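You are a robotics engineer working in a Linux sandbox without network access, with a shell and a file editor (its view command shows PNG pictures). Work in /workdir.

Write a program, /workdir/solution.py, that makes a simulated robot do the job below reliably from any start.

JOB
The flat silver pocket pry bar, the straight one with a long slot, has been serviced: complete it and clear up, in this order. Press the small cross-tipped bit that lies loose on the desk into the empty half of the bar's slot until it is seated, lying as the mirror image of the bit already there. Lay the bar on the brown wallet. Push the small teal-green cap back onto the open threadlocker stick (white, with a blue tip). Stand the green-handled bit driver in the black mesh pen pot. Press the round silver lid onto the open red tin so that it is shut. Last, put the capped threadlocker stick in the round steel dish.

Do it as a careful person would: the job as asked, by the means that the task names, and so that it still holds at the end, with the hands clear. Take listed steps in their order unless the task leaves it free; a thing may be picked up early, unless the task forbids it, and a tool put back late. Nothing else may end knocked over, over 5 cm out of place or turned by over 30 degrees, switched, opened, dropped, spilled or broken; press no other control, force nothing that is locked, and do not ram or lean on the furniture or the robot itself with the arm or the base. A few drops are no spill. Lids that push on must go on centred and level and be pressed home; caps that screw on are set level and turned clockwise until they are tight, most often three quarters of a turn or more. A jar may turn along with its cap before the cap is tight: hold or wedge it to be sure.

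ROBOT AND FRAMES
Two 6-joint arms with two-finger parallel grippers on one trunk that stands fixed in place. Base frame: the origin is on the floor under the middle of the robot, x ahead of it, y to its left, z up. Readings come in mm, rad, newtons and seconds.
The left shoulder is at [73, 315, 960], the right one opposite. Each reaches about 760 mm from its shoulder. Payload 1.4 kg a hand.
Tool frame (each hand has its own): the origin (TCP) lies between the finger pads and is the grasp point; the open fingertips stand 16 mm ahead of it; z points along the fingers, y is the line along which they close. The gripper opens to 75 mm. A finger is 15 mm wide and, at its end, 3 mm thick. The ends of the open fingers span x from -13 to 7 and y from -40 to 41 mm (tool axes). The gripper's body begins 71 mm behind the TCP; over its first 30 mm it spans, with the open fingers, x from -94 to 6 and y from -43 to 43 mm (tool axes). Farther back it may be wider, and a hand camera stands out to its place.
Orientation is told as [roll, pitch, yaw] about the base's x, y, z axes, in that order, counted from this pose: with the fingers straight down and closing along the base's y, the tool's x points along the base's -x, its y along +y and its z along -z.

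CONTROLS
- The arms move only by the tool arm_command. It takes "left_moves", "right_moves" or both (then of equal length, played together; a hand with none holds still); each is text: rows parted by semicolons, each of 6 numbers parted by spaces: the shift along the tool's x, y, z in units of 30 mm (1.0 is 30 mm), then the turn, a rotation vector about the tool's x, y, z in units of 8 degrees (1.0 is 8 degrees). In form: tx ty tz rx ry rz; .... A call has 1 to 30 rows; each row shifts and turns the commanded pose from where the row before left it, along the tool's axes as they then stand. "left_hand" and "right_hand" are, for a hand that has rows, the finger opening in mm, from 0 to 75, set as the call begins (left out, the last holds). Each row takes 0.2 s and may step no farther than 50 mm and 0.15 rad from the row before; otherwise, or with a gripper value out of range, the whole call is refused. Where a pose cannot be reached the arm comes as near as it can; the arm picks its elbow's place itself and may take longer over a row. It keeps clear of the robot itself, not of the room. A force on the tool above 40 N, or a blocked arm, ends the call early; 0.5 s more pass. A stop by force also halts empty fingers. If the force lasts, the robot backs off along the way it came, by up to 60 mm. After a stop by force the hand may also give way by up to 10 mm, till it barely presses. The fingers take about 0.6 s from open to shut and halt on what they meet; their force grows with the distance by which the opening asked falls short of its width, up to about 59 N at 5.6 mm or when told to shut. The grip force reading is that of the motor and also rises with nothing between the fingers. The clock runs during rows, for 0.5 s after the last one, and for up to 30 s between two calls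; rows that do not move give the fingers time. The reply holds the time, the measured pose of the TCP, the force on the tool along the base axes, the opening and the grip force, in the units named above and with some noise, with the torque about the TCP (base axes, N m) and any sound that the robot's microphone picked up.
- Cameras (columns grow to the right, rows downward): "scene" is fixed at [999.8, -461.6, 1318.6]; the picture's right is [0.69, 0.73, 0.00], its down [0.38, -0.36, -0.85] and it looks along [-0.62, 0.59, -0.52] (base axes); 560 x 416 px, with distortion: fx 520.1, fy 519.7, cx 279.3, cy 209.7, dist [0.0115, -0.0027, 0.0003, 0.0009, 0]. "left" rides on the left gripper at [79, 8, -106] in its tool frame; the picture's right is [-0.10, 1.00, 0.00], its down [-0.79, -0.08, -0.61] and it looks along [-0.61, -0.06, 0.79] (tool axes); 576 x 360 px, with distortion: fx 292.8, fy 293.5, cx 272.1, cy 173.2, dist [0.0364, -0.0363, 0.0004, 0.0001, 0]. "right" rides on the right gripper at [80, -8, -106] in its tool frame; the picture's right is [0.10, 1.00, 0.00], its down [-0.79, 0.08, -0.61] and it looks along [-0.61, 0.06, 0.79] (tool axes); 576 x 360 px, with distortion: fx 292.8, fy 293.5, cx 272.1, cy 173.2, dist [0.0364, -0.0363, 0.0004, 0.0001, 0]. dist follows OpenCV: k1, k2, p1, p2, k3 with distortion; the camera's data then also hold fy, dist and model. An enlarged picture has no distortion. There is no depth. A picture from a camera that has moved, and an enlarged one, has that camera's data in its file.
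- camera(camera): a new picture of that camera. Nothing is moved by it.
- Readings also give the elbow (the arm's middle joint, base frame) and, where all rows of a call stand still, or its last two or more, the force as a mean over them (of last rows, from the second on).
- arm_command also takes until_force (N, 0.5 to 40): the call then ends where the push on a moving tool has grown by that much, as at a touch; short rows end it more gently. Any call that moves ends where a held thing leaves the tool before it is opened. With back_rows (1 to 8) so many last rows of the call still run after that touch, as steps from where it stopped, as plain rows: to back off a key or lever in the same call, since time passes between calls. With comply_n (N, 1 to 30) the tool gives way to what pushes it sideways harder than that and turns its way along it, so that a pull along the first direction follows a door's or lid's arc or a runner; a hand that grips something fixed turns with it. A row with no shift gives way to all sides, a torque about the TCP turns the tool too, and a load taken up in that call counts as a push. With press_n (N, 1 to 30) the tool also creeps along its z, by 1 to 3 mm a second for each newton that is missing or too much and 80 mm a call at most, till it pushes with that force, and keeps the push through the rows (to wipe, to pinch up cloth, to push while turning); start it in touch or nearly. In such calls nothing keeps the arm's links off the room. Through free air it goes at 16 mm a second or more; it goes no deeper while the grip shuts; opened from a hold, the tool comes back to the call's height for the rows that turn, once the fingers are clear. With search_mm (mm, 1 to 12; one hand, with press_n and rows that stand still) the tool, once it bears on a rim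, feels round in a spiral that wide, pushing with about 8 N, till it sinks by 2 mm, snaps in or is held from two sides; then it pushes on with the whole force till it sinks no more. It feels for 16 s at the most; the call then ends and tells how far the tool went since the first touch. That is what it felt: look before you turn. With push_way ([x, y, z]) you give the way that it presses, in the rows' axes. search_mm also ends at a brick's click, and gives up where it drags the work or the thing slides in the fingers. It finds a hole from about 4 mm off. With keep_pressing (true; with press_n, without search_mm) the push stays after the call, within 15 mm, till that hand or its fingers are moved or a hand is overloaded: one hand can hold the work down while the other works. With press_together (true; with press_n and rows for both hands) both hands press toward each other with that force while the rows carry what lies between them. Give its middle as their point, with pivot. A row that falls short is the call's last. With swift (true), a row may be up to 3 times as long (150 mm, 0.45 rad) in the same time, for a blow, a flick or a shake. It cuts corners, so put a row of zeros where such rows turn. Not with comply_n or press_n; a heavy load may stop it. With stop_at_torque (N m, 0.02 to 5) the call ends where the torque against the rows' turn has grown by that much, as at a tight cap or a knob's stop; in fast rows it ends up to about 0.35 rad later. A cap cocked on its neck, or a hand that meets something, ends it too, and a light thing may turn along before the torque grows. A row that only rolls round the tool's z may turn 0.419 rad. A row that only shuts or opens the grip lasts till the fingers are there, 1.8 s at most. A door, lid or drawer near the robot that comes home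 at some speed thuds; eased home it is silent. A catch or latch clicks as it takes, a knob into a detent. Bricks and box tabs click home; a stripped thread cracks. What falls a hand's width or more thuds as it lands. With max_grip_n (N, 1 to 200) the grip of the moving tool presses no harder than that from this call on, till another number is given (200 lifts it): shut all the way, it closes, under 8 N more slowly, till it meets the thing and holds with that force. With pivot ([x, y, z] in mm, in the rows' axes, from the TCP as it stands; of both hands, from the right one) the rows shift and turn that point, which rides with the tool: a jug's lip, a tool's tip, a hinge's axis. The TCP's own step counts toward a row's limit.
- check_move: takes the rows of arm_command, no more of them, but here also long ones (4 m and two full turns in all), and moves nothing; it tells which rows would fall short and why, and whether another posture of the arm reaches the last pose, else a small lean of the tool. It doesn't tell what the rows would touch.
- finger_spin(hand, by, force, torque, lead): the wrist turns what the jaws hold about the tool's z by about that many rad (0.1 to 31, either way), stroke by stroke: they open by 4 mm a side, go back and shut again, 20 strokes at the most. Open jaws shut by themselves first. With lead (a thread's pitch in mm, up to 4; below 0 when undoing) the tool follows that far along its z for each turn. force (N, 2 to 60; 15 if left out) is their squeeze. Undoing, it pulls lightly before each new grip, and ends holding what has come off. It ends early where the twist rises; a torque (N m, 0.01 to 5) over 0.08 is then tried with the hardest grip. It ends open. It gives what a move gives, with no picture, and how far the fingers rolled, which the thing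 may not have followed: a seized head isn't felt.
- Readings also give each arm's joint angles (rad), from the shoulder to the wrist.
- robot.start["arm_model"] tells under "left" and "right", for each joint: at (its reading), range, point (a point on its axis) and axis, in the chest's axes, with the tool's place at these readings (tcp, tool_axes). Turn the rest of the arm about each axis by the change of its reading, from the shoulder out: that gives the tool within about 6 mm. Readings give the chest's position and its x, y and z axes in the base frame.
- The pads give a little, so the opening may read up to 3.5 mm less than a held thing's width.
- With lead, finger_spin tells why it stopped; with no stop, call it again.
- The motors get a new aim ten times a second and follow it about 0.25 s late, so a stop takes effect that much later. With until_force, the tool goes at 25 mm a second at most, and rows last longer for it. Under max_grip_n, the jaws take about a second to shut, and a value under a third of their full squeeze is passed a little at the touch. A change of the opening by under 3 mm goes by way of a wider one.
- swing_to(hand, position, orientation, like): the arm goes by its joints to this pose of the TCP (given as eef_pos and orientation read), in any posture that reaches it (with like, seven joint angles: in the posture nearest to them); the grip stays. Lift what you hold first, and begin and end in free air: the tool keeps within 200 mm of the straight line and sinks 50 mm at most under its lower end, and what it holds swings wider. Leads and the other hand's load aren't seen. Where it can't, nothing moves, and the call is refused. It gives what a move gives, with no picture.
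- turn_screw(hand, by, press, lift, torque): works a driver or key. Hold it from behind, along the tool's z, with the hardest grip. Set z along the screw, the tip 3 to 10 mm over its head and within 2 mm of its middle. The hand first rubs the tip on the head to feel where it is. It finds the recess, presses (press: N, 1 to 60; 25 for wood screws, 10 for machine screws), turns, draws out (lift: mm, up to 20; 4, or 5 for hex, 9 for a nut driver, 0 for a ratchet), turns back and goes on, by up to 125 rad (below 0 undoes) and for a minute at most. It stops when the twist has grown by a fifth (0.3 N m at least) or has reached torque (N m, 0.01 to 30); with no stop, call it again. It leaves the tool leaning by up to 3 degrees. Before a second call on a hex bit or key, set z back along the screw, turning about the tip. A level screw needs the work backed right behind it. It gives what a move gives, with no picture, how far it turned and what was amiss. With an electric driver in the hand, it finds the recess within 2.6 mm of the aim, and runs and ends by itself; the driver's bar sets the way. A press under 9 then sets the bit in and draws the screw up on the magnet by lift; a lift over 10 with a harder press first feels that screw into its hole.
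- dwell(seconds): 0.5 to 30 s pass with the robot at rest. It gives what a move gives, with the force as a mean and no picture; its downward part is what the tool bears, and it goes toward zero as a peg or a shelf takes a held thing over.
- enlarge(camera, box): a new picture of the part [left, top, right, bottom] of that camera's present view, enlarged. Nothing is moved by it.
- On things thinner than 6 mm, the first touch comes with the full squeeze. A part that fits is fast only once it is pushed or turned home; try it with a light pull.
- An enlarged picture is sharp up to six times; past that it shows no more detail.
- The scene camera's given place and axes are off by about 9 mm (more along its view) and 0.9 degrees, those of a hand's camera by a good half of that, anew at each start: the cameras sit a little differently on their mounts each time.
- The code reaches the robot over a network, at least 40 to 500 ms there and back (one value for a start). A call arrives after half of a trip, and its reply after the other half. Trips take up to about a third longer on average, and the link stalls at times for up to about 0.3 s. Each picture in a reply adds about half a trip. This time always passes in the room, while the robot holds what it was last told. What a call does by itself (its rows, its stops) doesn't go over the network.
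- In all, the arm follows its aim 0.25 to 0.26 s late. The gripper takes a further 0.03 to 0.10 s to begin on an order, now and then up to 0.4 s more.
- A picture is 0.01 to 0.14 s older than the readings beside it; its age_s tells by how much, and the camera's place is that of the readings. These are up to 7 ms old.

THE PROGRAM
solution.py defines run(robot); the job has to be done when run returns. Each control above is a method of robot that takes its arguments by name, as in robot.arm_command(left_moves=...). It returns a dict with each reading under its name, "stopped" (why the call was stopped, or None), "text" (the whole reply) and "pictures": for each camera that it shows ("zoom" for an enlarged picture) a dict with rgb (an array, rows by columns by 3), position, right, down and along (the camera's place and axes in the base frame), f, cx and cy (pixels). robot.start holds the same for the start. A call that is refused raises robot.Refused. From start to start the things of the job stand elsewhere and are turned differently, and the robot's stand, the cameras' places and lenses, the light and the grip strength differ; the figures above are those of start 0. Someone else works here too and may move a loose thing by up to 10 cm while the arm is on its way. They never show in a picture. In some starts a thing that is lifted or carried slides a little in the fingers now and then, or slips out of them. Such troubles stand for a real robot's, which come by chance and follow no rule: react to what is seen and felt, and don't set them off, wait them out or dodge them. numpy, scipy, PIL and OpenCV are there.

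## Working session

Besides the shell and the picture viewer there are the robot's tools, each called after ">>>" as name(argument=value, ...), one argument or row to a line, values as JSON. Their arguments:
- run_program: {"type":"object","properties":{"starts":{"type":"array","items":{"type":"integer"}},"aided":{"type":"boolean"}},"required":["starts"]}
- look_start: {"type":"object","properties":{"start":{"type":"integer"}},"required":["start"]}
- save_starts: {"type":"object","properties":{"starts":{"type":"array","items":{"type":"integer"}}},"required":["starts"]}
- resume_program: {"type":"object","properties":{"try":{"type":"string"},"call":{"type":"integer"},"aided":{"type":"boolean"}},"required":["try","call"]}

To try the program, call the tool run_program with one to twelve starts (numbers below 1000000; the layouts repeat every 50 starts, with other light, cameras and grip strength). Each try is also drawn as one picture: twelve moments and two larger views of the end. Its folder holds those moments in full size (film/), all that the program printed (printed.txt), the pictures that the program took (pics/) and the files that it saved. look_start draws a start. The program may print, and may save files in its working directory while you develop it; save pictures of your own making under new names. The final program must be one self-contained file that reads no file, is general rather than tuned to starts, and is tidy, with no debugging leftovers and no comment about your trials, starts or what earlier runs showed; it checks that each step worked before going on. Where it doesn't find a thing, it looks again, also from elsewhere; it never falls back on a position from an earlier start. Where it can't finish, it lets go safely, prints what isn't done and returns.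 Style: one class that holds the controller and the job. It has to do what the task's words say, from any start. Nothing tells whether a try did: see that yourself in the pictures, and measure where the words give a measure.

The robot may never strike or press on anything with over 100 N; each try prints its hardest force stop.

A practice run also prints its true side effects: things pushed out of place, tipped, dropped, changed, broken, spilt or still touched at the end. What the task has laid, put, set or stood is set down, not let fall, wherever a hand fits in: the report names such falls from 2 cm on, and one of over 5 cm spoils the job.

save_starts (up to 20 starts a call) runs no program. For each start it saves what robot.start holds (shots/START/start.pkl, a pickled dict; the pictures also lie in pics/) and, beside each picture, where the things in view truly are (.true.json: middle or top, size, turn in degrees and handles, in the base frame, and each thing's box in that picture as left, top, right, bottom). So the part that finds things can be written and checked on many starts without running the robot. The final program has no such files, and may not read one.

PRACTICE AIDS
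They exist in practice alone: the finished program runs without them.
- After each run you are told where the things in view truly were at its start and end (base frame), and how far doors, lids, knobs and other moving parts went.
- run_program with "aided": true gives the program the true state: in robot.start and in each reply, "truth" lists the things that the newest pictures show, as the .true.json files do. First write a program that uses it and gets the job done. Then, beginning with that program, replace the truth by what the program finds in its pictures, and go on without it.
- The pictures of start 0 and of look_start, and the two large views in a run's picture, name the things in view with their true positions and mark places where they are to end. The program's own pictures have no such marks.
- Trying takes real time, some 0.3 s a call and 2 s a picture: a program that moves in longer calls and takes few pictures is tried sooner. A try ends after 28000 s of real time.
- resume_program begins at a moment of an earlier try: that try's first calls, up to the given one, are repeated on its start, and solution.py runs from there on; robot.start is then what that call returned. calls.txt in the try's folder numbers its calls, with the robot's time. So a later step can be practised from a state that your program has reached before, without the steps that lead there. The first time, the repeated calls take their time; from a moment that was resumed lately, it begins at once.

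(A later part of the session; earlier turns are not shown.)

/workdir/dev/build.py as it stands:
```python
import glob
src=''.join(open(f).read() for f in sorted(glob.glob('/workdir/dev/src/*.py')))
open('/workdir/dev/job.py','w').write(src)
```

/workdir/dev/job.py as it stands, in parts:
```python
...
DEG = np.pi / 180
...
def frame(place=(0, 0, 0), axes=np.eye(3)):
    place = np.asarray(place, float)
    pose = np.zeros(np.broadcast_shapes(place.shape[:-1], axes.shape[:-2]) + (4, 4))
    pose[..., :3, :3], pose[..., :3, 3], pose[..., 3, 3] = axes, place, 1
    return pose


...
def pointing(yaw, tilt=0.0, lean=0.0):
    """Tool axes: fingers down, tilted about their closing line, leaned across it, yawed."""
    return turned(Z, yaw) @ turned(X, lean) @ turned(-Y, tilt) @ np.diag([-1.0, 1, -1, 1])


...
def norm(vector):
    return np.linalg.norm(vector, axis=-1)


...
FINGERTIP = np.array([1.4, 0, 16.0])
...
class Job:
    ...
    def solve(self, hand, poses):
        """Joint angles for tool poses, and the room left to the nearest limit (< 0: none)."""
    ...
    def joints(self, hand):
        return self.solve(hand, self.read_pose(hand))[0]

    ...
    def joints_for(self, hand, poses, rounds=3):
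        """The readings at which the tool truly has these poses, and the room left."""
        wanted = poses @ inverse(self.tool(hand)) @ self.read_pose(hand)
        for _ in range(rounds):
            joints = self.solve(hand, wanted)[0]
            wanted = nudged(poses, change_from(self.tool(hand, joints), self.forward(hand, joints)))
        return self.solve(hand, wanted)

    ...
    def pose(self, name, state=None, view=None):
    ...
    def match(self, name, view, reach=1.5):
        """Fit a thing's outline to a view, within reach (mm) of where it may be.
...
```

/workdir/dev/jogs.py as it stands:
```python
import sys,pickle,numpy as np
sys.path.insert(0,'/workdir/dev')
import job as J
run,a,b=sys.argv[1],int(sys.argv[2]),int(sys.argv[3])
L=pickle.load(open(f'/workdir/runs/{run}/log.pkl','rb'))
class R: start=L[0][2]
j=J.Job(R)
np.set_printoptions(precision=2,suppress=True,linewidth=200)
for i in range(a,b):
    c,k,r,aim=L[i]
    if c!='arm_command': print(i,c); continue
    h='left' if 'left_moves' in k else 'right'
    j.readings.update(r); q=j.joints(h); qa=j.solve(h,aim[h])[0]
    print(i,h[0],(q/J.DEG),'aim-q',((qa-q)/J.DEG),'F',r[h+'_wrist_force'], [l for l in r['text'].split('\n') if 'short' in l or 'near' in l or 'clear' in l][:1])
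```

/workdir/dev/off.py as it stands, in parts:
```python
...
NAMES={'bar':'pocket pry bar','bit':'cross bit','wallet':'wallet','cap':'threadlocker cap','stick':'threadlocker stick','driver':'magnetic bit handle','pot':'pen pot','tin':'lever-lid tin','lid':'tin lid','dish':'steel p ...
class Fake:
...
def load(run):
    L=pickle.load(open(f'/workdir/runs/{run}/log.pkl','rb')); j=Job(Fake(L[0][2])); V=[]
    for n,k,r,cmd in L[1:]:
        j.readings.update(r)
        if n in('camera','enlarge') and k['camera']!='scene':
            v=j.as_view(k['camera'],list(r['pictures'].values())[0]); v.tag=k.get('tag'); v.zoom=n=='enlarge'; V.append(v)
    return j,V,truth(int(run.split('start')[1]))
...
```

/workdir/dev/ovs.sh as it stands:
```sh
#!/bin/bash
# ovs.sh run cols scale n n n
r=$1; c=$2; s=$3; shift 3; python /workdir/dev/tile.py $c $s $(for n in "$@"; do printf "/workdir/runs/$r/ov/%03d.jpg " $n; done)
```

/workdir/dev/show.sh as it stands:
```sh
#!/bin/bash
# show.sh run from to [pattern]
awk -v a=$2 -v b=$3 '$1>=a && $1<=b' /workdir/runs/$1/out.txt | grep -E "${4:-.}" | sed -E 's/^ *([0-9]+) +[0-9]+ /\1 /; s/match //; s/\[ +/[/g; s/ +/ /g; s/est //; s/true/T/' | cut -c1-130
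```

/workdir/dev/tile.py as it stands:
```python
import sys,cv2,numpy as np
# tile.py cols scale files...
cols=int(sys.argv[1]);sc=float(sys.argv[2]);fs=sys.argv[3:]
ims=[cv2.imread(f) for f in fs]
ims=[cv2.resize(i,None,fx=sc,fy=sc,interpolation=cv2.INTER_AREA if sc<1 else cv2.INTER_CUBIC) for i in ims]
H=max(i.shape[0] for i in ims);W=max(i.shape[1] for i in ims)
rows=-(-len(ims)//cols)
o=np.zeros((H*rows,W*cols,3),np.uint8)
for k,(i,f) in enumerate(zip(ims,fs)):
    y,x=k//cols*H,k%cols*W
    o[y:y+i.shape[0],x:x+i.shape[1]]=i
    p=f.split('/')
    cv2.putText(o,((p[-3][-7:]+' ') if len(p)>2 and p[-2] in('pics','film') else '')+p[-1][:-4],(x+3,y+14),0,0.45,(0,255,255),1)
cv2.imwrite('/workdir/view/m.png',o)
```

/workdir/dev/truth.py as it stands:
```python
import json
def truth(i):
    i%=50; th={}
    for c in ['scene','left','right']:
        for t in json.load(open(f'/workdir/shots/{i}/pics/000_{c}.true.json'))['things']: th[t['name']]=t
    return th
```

```bash
cd /workdir && python dev/jogs.py 018_start6 49 71 | cut -c1-125; python dev/jogs.py 018_start14 182 187 | cut -c1-225
```

```text
49 l [  7.75  67.59  35.94  69.92  88.2  -86.1 ] aim-q [-0.18  1.89 -1.09  1.07 -0.17 -0.23] F [-15.3, 2.6, -0.1] []
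50 enlarge
51 enlarge
52 l [  8.3   70.83  33.95  68.7   88.94 -85.18] aim-q [ 0.32  0.75  0.23 -0.22  0.48  0.36] F [0.5, 0.0, 0.9] []
53 l [  8.24  70.85  34.37  68.98  88.77 -85.12] aim-q [ 0.06 -0.03  0.47 -0.28 -0.11 -0.05] F [3.9, -0.7, 0.9] []
54 l [  8.16  70.83  34.55  68.87  88.58 -85.19] aim-q [ 0.08  0.03  0.21 -0.12 -0.08  0.07] F [-6.4, 0.5, -0.8] []
55 l [  8.09  70.95  33.3   69.69  88.23 -85.5 ] aim-q [ 0.07 -0.12  1.46 -0.82 -0.02 -0.02] F [2.9, -0.7, 0.6] []
56 l [  8.07  71.01  34.51  68.98  88.3  -84.85] aim-q [ 0.01 -0.05  0.01 -0.1  -0.08 -0.15] F [-6.3, 0.7, -0.8] []
57 enlarge
58 enlarge
59 l [  7.85  74.1   27.03  71.95  88.92 -85.62] aim-q [-0.1   1.38 -0.33  0.74  0.51 -0.07] F [-10.5, 0.2, 0.0] []
60 l [  7.85  74.87  28.11  71.58  88.8  -85.64] aim-q [-0.01 -0.78  0.58 -0.14  0.11  0.02] F [3.9, -0.5, -0.1] []
61 l [  7.9   75.65  26.33  72.93  88.96 -85.56] aim-q [-0.05 -0.78  0.81 -0.54  0.02 -0.08] F [8.2, -2.0, -0.4] []
62 l [  8.07  75.22  27.34  72.51  89.46 -85.55] aim-q [-0.17  0.43 -1.75  0.82 -0.35 -0.01] F [2.7, -0.5, -0.1] []
63 swing_to
64 l [  8.13  61.05  26.81  73.02  89.43 -85.52] aim-q [-0.02 -1.2   0.43 -0.54  0.04  0.01] F [4.1, -0.1, -0.5] []
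65 enlarge
66 l [  7.68  74.3   28.38  70.7   88.3  -85.72] aim-q [-0.45  0.47 -4.42  5.24 -0.8  -0.56] F [10.7, -1.3, 0.4] []
67 swing_to
68 l [  7.79  61.41  28.52  70.73  88.34 -85.74] aim-q [-0.08 -1.09 -0.03 -0.32 -0.06 -0.08] F [10.4, -0.9, 1.8] []
69 enlarge
70 l [  7.33  75.83  27.18  71.91  87.12 -86.08] aim-q [-0.37 -1.5  -2.51  3.7  -0.32 -0.58] F [-4.3, 0.1, -2.2] []
182 r [25.88 57.95 50.24 62.59 89.88 18.67] aim-q [-0.41  1.85 -3.98  6.69 -0.73  0.67] F [-9.5, -3.6, -1.4] []
183 enlarge
184 r [25.97 60.24 52.2  58.92 89.73 19.07] aim-q [-0.3   0.96 -1.01  4.99 -0.59  0.56] F [-4.2, -2.1, 1.8] []
185 r [26.08 60.32 53.   57.88 89.97 19.05] aim-q [-0.1  -0.07 -1.62  5.18 -0.24  0.27] F [0.9, 0.1, -0.4] []
186 r [26.19 60.27 53.05 57.74 90.27 19.14] aim-q [-0.1   0.06 -1.82  5.44 -0.31  0.16] F [0.4, 0.0, -0.6] []
```

```bash
cd /workdir && python dev/jogs.py 018_start14 162 183 | grep " r \[" | cut -c1-225; python - <<'E'
import pickle,re,collections,glob
C=collections.Counter()
for f in glob.glob('/workdir/runs/018*/log.pkl'):
    L=pickle.load(open(f,'rb'))
    for i,(c,k,r,a) in enumerate(L):
        for key in r:
            if not re.match('left_|right_|clock|chest|text|pictures|truth|stopped|right joints|left joints',key): C[key]+=1
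        for l in r.get('text','').split('\n'):
            if not re.match('left_|right_|clock|chest|right joints|left joints',l):
                k2=re.sub(r'[-\d.]+','#',l)[:150]
                if not C[k2] or ('row' in l and 'stopped' not in l): print(f[14:25],i,l[:300])
                C[k2]+=1
E
```

```text
162 r [ 30.89  46.04  53.05  56.43 102.27  66.29] aim-q [ 0.02 -0.62 -0.21  0.04 -0.1   0.02] F [-1.8, -0.2, -1.3] []
163 r [39.83 43.48 57.18 68.1  96.85 52.61] aim-q [ 0.43 -1.18  0.9  -0.19 -0.17 -0.05] F [2.3, 1.8, -1.1] []
165 r [ 35.49  46.89  49.98  74.33  85.92 -41.38] aim-q [-0.31  0.41  0.12 -0.08 -0.46 -0.38] F [-1.0, -0.2, 0.5] []
167 r [34.98 46.67 51.02 72.33 89.46  4.43] aim-q [-0.15 -0.75  0.35 -0.43  0.28  0.57] F [-1.2, 0.0, -2.2] []
169 r [34.95 46.47 50.43 72.6  89.44  4.45] aim-q [-0.11 -0.54  0.92 -0.68  0.3   0.56] F [-0.8, -1.0, -0.4] []
170 r [25.01 71.61 20.39 71.55 75.88 30.77] aim-q [-0.19  5.53 -6.63  5.97 -0.31  0.37] F [-3.1, -0.2, 2.0] []
172 r [25.22 56.21 35.68 60.09 76.17 30.54] aim-q [ -0.21   6.81 -15.35  11.51  -0.29   0.22] F [12.0, 5.8, 3.2] []
173 r [39.07 39.41 64.93 59.48 98.25 52.43] aim-q [-0.11  2.58 -6.32  8.23 -0.98  0.64] F [6.3, 4.8, 2.0] []
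175 r [39.31 36.27 71.37 51.93 99.3  51.98] aim-q [-0.24  1.4  -6.45  7.57 -1.05  0.45] F [1.2, 0.9, -1.7] []
176 r [ 34.52  43.23  58.32  65.74  86.89 -41.63] aim-q [-0.65  3.71 -7.58  8.25 -1.44 -0.13] F [-6.7, -3.0, -0.7] []
178 r [ 34.72  40.02  64.53  58.4   87.74 -41.92] aim-q [-0.2   1.47 -6.21  7.36 -0.85  0.29] F [2.1, 1.4, 0.1] []
179 r [30.35 36.31 70.89 64.09 90.27  4.4 ] aim-q [-0.48  1.59 -5.66  7.85 -0.61  0.49] F [-0.3, 0.9, 0.0] []
181 r [30.34 36.29 70.87 64.13 90.27  4.39] aim-q [-0.47  1.61 -5.65  7.83 -0.61  0.51] F [3.4, 2.6, 0.0] []
182 r [25.88 57.95 50.24 62.59 89.88 18.67] aim-q [-0.41  1.85 -3.98  6.69 -0.73  0.67] F [-9.5, -3.6, -1.4] []
018_start2/ 7 1.95 times; it has an f, cx and cy of its own
018_start0/ 78 heard: snap
018_start6/ 62 stops so far: 1, the hardest at 40 N
018_start6/ 62 stopped in row 3 (left hand): the force on the tool passed its limit at 40 N (the readings are from after the stop); the commanded pose is now the measured one
018_start12 208 stopped in row 11 (right hand): the held thing left the tool; the commanded pose is now the measured one
018_start8/ 202 stopped in row 6 (left hand): the held thing left the tool; the commanded pose is now the measured one
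```

```bash
cd /workdir/dev && cat > t11.py <<'E'
from off import *
def state(run):
    L=pickle.load(open(f'/workdir/runs/{run}/log.pkl','rb')); j=Job(Fake(L[0][2])); j.__dict__.update(pickle.load(open(f'/workdir/runs/{run}/state.pkl','rb'))); return j,L
if __name__=='__main__':
    j,L=state('018_start2'); print(j.state[:30].reshape(5,6)/np.array([[DEG]*6,[DEG]*6,[1,1,1,DEG,DEG,DEG],[1,1,1,DEG,DEG,DEG],[1,1,1,DEG,DEG,DEG]]))
    for lean in (6,9,12,15,18,21):
        o=[]
        for tilt in (-20,0,20,40):
            best=-9,0
            for yaw in (0,np.pi):
                for sg in (-1,1):
                    P=j.pose('bar')@frame([0,0,1.5])@pointing(yaw,tilt*DEG,sg*lean*DEG)@frame(-FINGERTIP); q,r=j.joints_for('left',P); best=max(best,(r,q[2]/DEG))
            o.append('%.0f/%.0f'%(best[0]*150,best[1]))
        print(lean,o)
E
python t11.py
```

```text
[[  0.12  -0.71  -0.55  -7.95  -0.37   3.72]
 [  0.    -0.06   0.03  -0.12  -0.02   0.  ]
 [-21.78  -1.76   2.8    0.3    1.13   0.  ]
 [  0.08   1.41   4.59  -0.27  -0.17  -0.31]
 [ -0.14  -0.02   0.39   0.01  -0.08  -0.  ]]
6 ['-40/14', '-30/14', '-30/14', '-39/14']
9 ['-28/14', '-17/14', '-16/14', '-27/14']
12 ['-16/14', '-4/14', '-3/14', '-14/14']
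15 ['-5/14', '10/36', '11/38', '-2/14']
18 ['7/33', '23/48', '25/50', '11/38']
21 ['19/45', '36/57', '38/58', '24/48']
```

```bash
cd /workdir && dev/show.sh 018_start8 378 510 'match|SETBACK|PLAN|TAKE|RELEASE' | cut -c1-110 | awk '!($1==p && /sc0/){print} {p=$1}' | head -44
```

```text
378 PLAN capped stick left tilt 50 [-4. 4. 52.] 1.2s 
381 l f952 capped stick sc0.80 q0.92 sh0.50 su16 [429.8 11.8 799.8] -2 0 T [432 8 794] 6 0
383 l f716 capped stick sc0.86 q0.90 sh0.73 su4 [430.2 11.6 799.8] -2 0 T [432 8 794] 6 0
385 l f698 capped stick sc0.87 q0.90 sh0.75 su1 [430.3 11.3 799.8] -2 0 T [432 8 794] 6 0
387 l f528 capped stick sc0.82 q0.85 sh1.00 su8 [430. 10.3 799.8] -2 0 T [432 8 794] 6 0
389 l f539 capped stick sc0.75 q0.87 sh1.00 su3 [430.3 10.2 799.8] -2 0 T [432 8 794] 6 0
390 TAKE capped stick width 19.6 [36.1 0.2 38. ]
392 l f503 capped stick sc0.86 q0.74 sh0.58 su2 [431.7 10.7 811.1] -2 1 T [432 9 805] 6 1
394 l f520 capped stick sc0.82 q0.86 sh0.56 su2 [701.7 55.7 871. ] 30 1 T [685 59 841] 36 4
395 l f489 dish sc0.17 q0.20 sh0.51 su29 [715.2 36.1 781. ] -1 0 T [721 40 781] -108 0
395 SETBACK Setback('the dish is not where it was')
403 l f901 dish sc0.83 q0.84 sh1.00 su8 [720.5 44.5 781. ] 6 0 T [721 40 781] -108 0
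404 l f498 capped stick sc0.94 q0.82 sh0.56 su1 [550.2 217.9 932. ] 43 28 T [547 217 929] 48 28
406 l f523 capped stick sc0.89 q0.92 sh0.55 su0 [694.7 67. 877.7] 21 1 T [690 70 873] 26 0
407 l f582 dish sc0.74 q0.70 sh0.59 su9 [721.6 41.2 781. ] 5 0 T [721 40 781] -108 0
412 RELEASE capped stick [-24.5 25.3 12.4]
416 l f681 capped stick sc0.18 q0.34 sh0.81 su15 [696.7 65. 811.6] 20 1 T [693 65 808] 21 0
416 SETBACK Setback('the capped stick is not where it was')
426 l f918 capped stick sc0.65 q0.52 sh0.92 su12 [710. 63.2 799.8] -5 0 T [693 65 808] 21 0
426 PLAN capped stick left tilt 55 [-6. 1. 74.] 0.4s 
429 l f1264 capped stick sc0.68 q0.23 sh0.45 su16 [709.9 61.7 799.8] -5 0 T [693 65 808] 21 0
429 SETBACK Setback('the capped stick is not where it was')
437 l f910 capped stick sc0.65 q0.52 sh0.92 su8 [708.8 63.4 799.8] 0 0 T [693 65 808] 21 0
437 PLAN capped stick left tilt 55 [-6. 1. 74.] 0.3s 
440 l f1193 capped stick sc0.59 q0.24 sh0.47 su16 [709.1 62.8 799.8] 1 0 T [693 65 808] 21 0
440 SETBACK Setback('the capped stick is not where it was')
448 l f917 capped stick sc0.64 q0.51 sh0.92 su9 [707.7 63.9 799.8] 6 0 T [693 65 808] 21 0
448 PLAN capped stick left tilt 55 [-5. 3. 74.] 0.3s 
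451 l f1245 capped stick sc0.72 q0.28 sh0.44 su13 [706.7 62.3 799.8] 5 0 T [693 65 808] 21 0
451 SETBACK Setback('the capped stick is not where it was')
459 l f915 capped stick sc0.64 q0.51 sh0.92 su14 [704.7 64.4 799.8] 7 0 T [693 65 808] 21 0
459 PLAN capped stick left tilt 55 [-5. 3. 74.] 0.3s 
462 l f1209 capped stick sc0.73 q0.25 sh0.44 su5 [704.5 63.4 799.8] 7 0 T [693 65 808] 21 0
462 SETBACK Setback('the capped stick is not where it was')
470 l f910 capped stick sc0.66 q0.54 sh0.92 su8 [705.6 64.6 799.8] 5 0 T [693 65 808] 21 0
470 PLAN capped stick left tilt 55 [-5. 3. 74.] 0.4s 
473 l f1176 capped stick sc0.70 q0.30 sh0.46 su7 [704.5 63.3 799.8] 5 0 T [693 65 808] 21 0
475 l f709 capped stick sc0.60 q0.54 sh0.68 su21 [699.6 63.9 799.8] 4 0 T [693 65 808] 21 0
478 l f688 capped stick sc0.69 q0.44 sh0.71 su18 [698.6 63.5 799.9] 3 0 T [693 65 808] 21 0
482 l f706 capped stick sc0.78 q0.79 sh0.69 su9 [692.9 64.7 799.9] 6 0 T [693 65 808] 21 0
484 l f524 capped stick sc0.63 q0.72 sh0.93 su11 [692.7 65.6 799.9] 5 0 T [693 65 808] 21 0
486 l f532 capped stick sc0.59 q0.74 sh0.93 su4 [692.4 65.7 799.9] 5 0 T [693 65 808] 21 0
487 TAKE capped stick width 19.2 [57.6 -0. 47.3]
489 l f511 capped stick sc0.51 q0.66 sh0.78 su1 [688.7 67.2 804.5] 5 1 T [689 66 810] 21 1
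```

```bash
cd /workdir && python - <<'E'
import pickle,numpy as np
for run,rng,h,nm in (('018_start8',range(392,398),'left','threadlocker stick'),('018_start6',range(48,54),'left','cross bit')):
    L=pickle.load(open(f'/workdir/runs/{run}/log.pkl','rb'))
    for i in rng:
        c,k,r,a=L[i]; p=list(r.get('pictures',{}).values())
        print(i,c,r.get('clock'),r.get(h+'_eef_pos'),np.degrees(r[h+'_joint angles']).round(1) if h+'_joint angles' in r else '',a[h][:3,3].round(), (np.round(p[0]['position']),p[0].get('age_s')) if p else k[h+'_moves'].count(';')+1,[t['centre'] for t in r.get('truth',[]) if t['name']==nm])
E
dev/ovs.sh 018_start8 3 0.9 392 394 395 407 416 426
```

```text
392 enlarge None None  [430.  -1. 846.] (array([341., 102., 837.]), 0.036) [[432.0, 9.0, 805.0]]
393 arm_command 547.5 [694.1, 48.5, 900.2] [23.  68.4  0.  30.3 28.2 96.9  5.5] [695.  53. 900.] 17 [[684.0, 60.0, 840.0]]
394 enlarge None None  [695.  53. 900.] (array([567.,  89., 899.]), 0.035) [[685.0, 59.0, 841.0]]
395 enlarge None None  [695.  53. 900.] (array([568.,  88., 900.]), 0.032) [[688.0, 58.0, 851.0]]
396 arm_command 549.9 [694.8, 47.3, 955.4] [23.  64.1  0.  29.  29.7 96.9  5.4] [696.  48. 974.] 6 [[697.0, 54.0, 918.0]]
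397 arm_command 551.4 [694.3, 47.6, 970.3] [23.  63.8  0.  26.7 31.4 96.8  5.5] [695.  47. 976.] 4 [[696.0, 55.0, 933.0]]
48 enlarge None None  [464. 247. 800.] (array([461., 332., 896.]), 0.108) [[460.0, 260.0, 777.0]]
49 arm_command 106.2 [601.1, 265.5, 821.2] [  7.8  67.6   0.   36.   69.9  88.2 -86.2] [597. 267. 809.] 8 [[573.0, 278.0, 780.0]]
50 enlarge None None  [597. 267. 809.] (array([601., 350., 915.]), 0.11) [[571.0, 278.0, 775.0]]
51 enlarge None None  [597. 267. 809.] (array([601., 350., 915.]), 0.123) [[582.0, 277.0, 786.0]]
52 arm_command 109.3 [605.4, 261.8, 802.2] [  8.3  70.7   0.   34.2  68.6  89.  -85.1] [603. 260. 795.] 6 [[597.0, 275.0, 784.0]]
53 arm_command 110.9 [602.3, 262.3, 799.7] [  8.2  71.    0.   34.2  69.1  88.8 -85.2] [601. 262. 798.] 4 [[594.0, 275.0, 782.0]]
```

View /workdir/view/m.png

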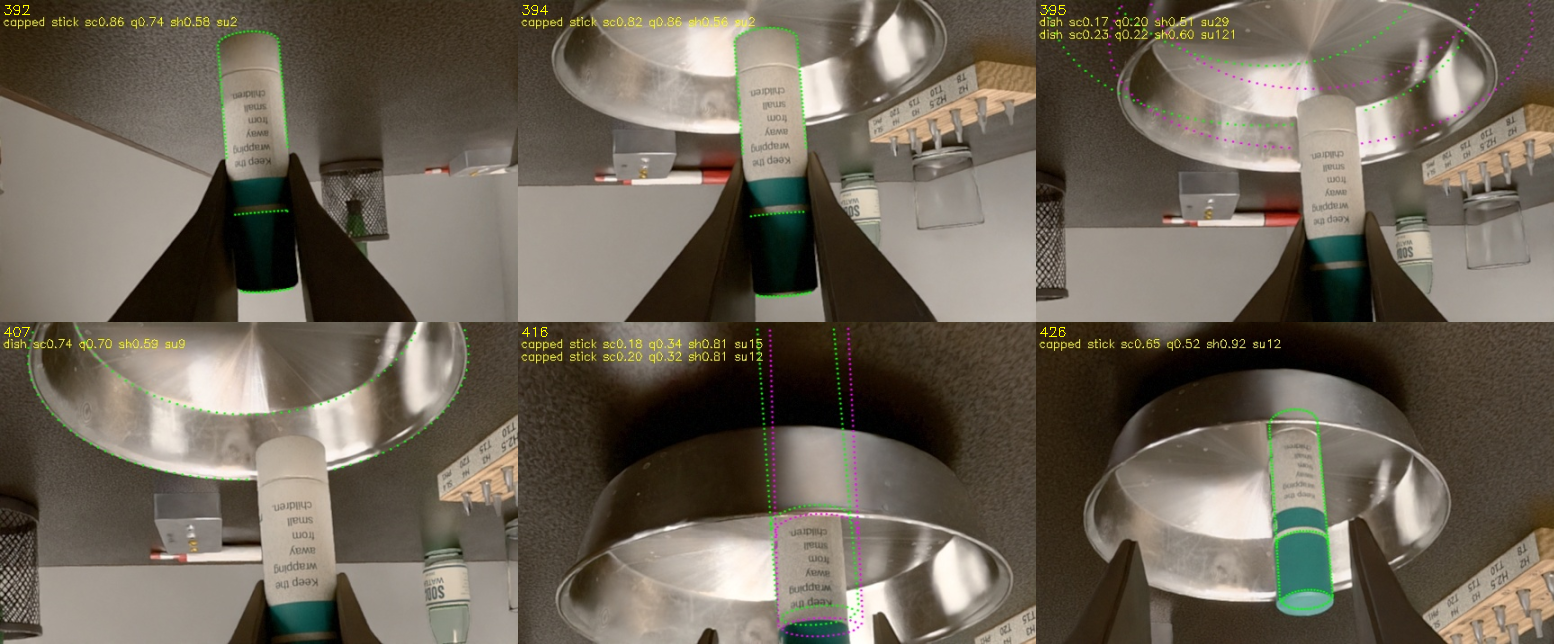

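```bash
cd /workdir/dev && cat > creep.py <<'E'
from off import *
import glob
rows=[]
for f in sorted(glob.glob('/workdir/runs/01[78]*/log.pkl') if len(sys.argv)<2 else glob.glob(f'/workdir/runs/{sys.argv[1]}*/log.pkl')):
    L=pickle.load(open(f,'rb')); j=Job(Fake(L[0][2]))
    for i in range(1,len(L)-2):
        c,k,r,aim=L[i]
        if c!='arm_command': continue
        h='left' if 'left_moves' in k else 'right'; q0=j.joints(h); j.readings.update(r); q=j.joints(h)
        n=k[h+'_moves'].count(';')+1
        if n<5 or r[h+'_grasp_force']<10 or r[h+'_width']<3 or L[i+1][0]!='enlarge' or L[i+2][0]!='enlarge': continue
        P=[{t['name']:np.array(t['centre']) for t in L[m][2].get('truth',[])} for m in (i,i+1,i+2)]
        tcp=np.array(r[h+'_eef_pos']); names=[x for x in P[0] if x in P[1] and x in P[2] and x in NAMES.values() and norm(P[0][x]-tcp)<75 and P[0][x][2]>772]
        if not names: continue
        x=min(names,key=lambda x:norm(P[0][x]-tcp)); d1,d2=P[1][x]-P[0][x],P[2][x]-P[1][x]
        rows.append((norm(d1)+norm(d2),f[14:25],i,x[-6:],n,d1,d2,(q/DEG).round()[1:4],((q-q0)/DEG).round()[:4],((j.solve(h,aim[h])[0]-q)/DEG).round(1)[1:4]))
rows.sort(key=lambda r:-r[0]); print(len(rows),np.percentile([r[0] for r in rows],[25,50,75,90]))
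for r in rows[:14]: print(*r[1:])
E
python creep.py
```

```text
43 [0. 0. 0. 1.]
018_start6/ 49 ss bit 8 [-2.  0. -5.] [11. -1. 11.] [68. 36. 70.] [ -5.  31. -64.  32.] [ 1.9 -1.1  1.1]
018_start8/ 393 er cap 17 [ 0. -1.  1.] [ 3. -1. 10.] [69. 30. 29.] [-14.  43. -95.  52.] [-0.8  1.7 -1.1]
017_start6/ 47 ss bit 5 [5. 0. 6.] [2. 0. 2.] [72. 30. 74.] [ 0.  4. -8.  4.] [ 0.2 -0.2  0.6]
018_start6/ 79 ss bit 7 [1. 0. 1.] [0. 0. 0.] [72. 29. 73.] [-0. 12. -1.  3.] [ 1.5 -2.   1.7]
017_start12 45 ss bit 6 [0. 0. 0.] [-1.  0.  0.] [57. 62. 56.] [-1. -0.  5. -5.] [-0.9  0.8 -0.5]
017_start14 46 ss bit 8 [0. 0. 0.] [1. 0. 0.] [49. 73. 54.] [-16.  12. -27.  15.] [ 0.6 -0.2 -0.1]
018_start8/ 490 er cap 6 [0. 0. 1.] [0. 0. 0.] [63. 37. 22.] [  1.   4. -24.  20.] [-0.8  1.9 -1.4]
017_start0/ 48 ss bit 8 [0. 0. 0.] [0. 0. 0.] [49. 74. 42.] [-12.  22. -44.  30.] [ 1.  -1.   0.7]
017_start12 42 ss bit 8 [0. 0. 0.] [0. 0. 0.] [58. 57. 61.] [-14.  17. -37.  20.] [0.2 0.3 0. ]
017_start12 95 ry bar 13 [0. 0. 0.] [0. 0. 0.] [71. 30. 51.] [ 11.  29. -62.  20.] [ 0.1 -0.4 -0.5]
017_start12 136 er cap 8 [0. 0. 0.] [0. 0. 0.] [41. 77. 26.] [  6. -23.  23.  -1.] [-1.1  1.1 -1.2]
017_start12 139 er cap 6 [0. 0. 0.] [0. 0. 0.] [42. 80. 23.] [ 0.  1.  3. -4.] [ 0.4  1.1 -1.2]
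017_start12 320 in lid 23 [0. 0. 0.] [0. 0. 0.] [48. 63. 69.] [-13.  18. -50.  31.] [ 0.5  0.2 -0.2]
017_start14 49 ss bit 6 [0. 0. 0.] [0. 0. 0.] [49. 78. 48.] [-1. -0.  5. -7.] [-0.8  0.4 -0.4]
```

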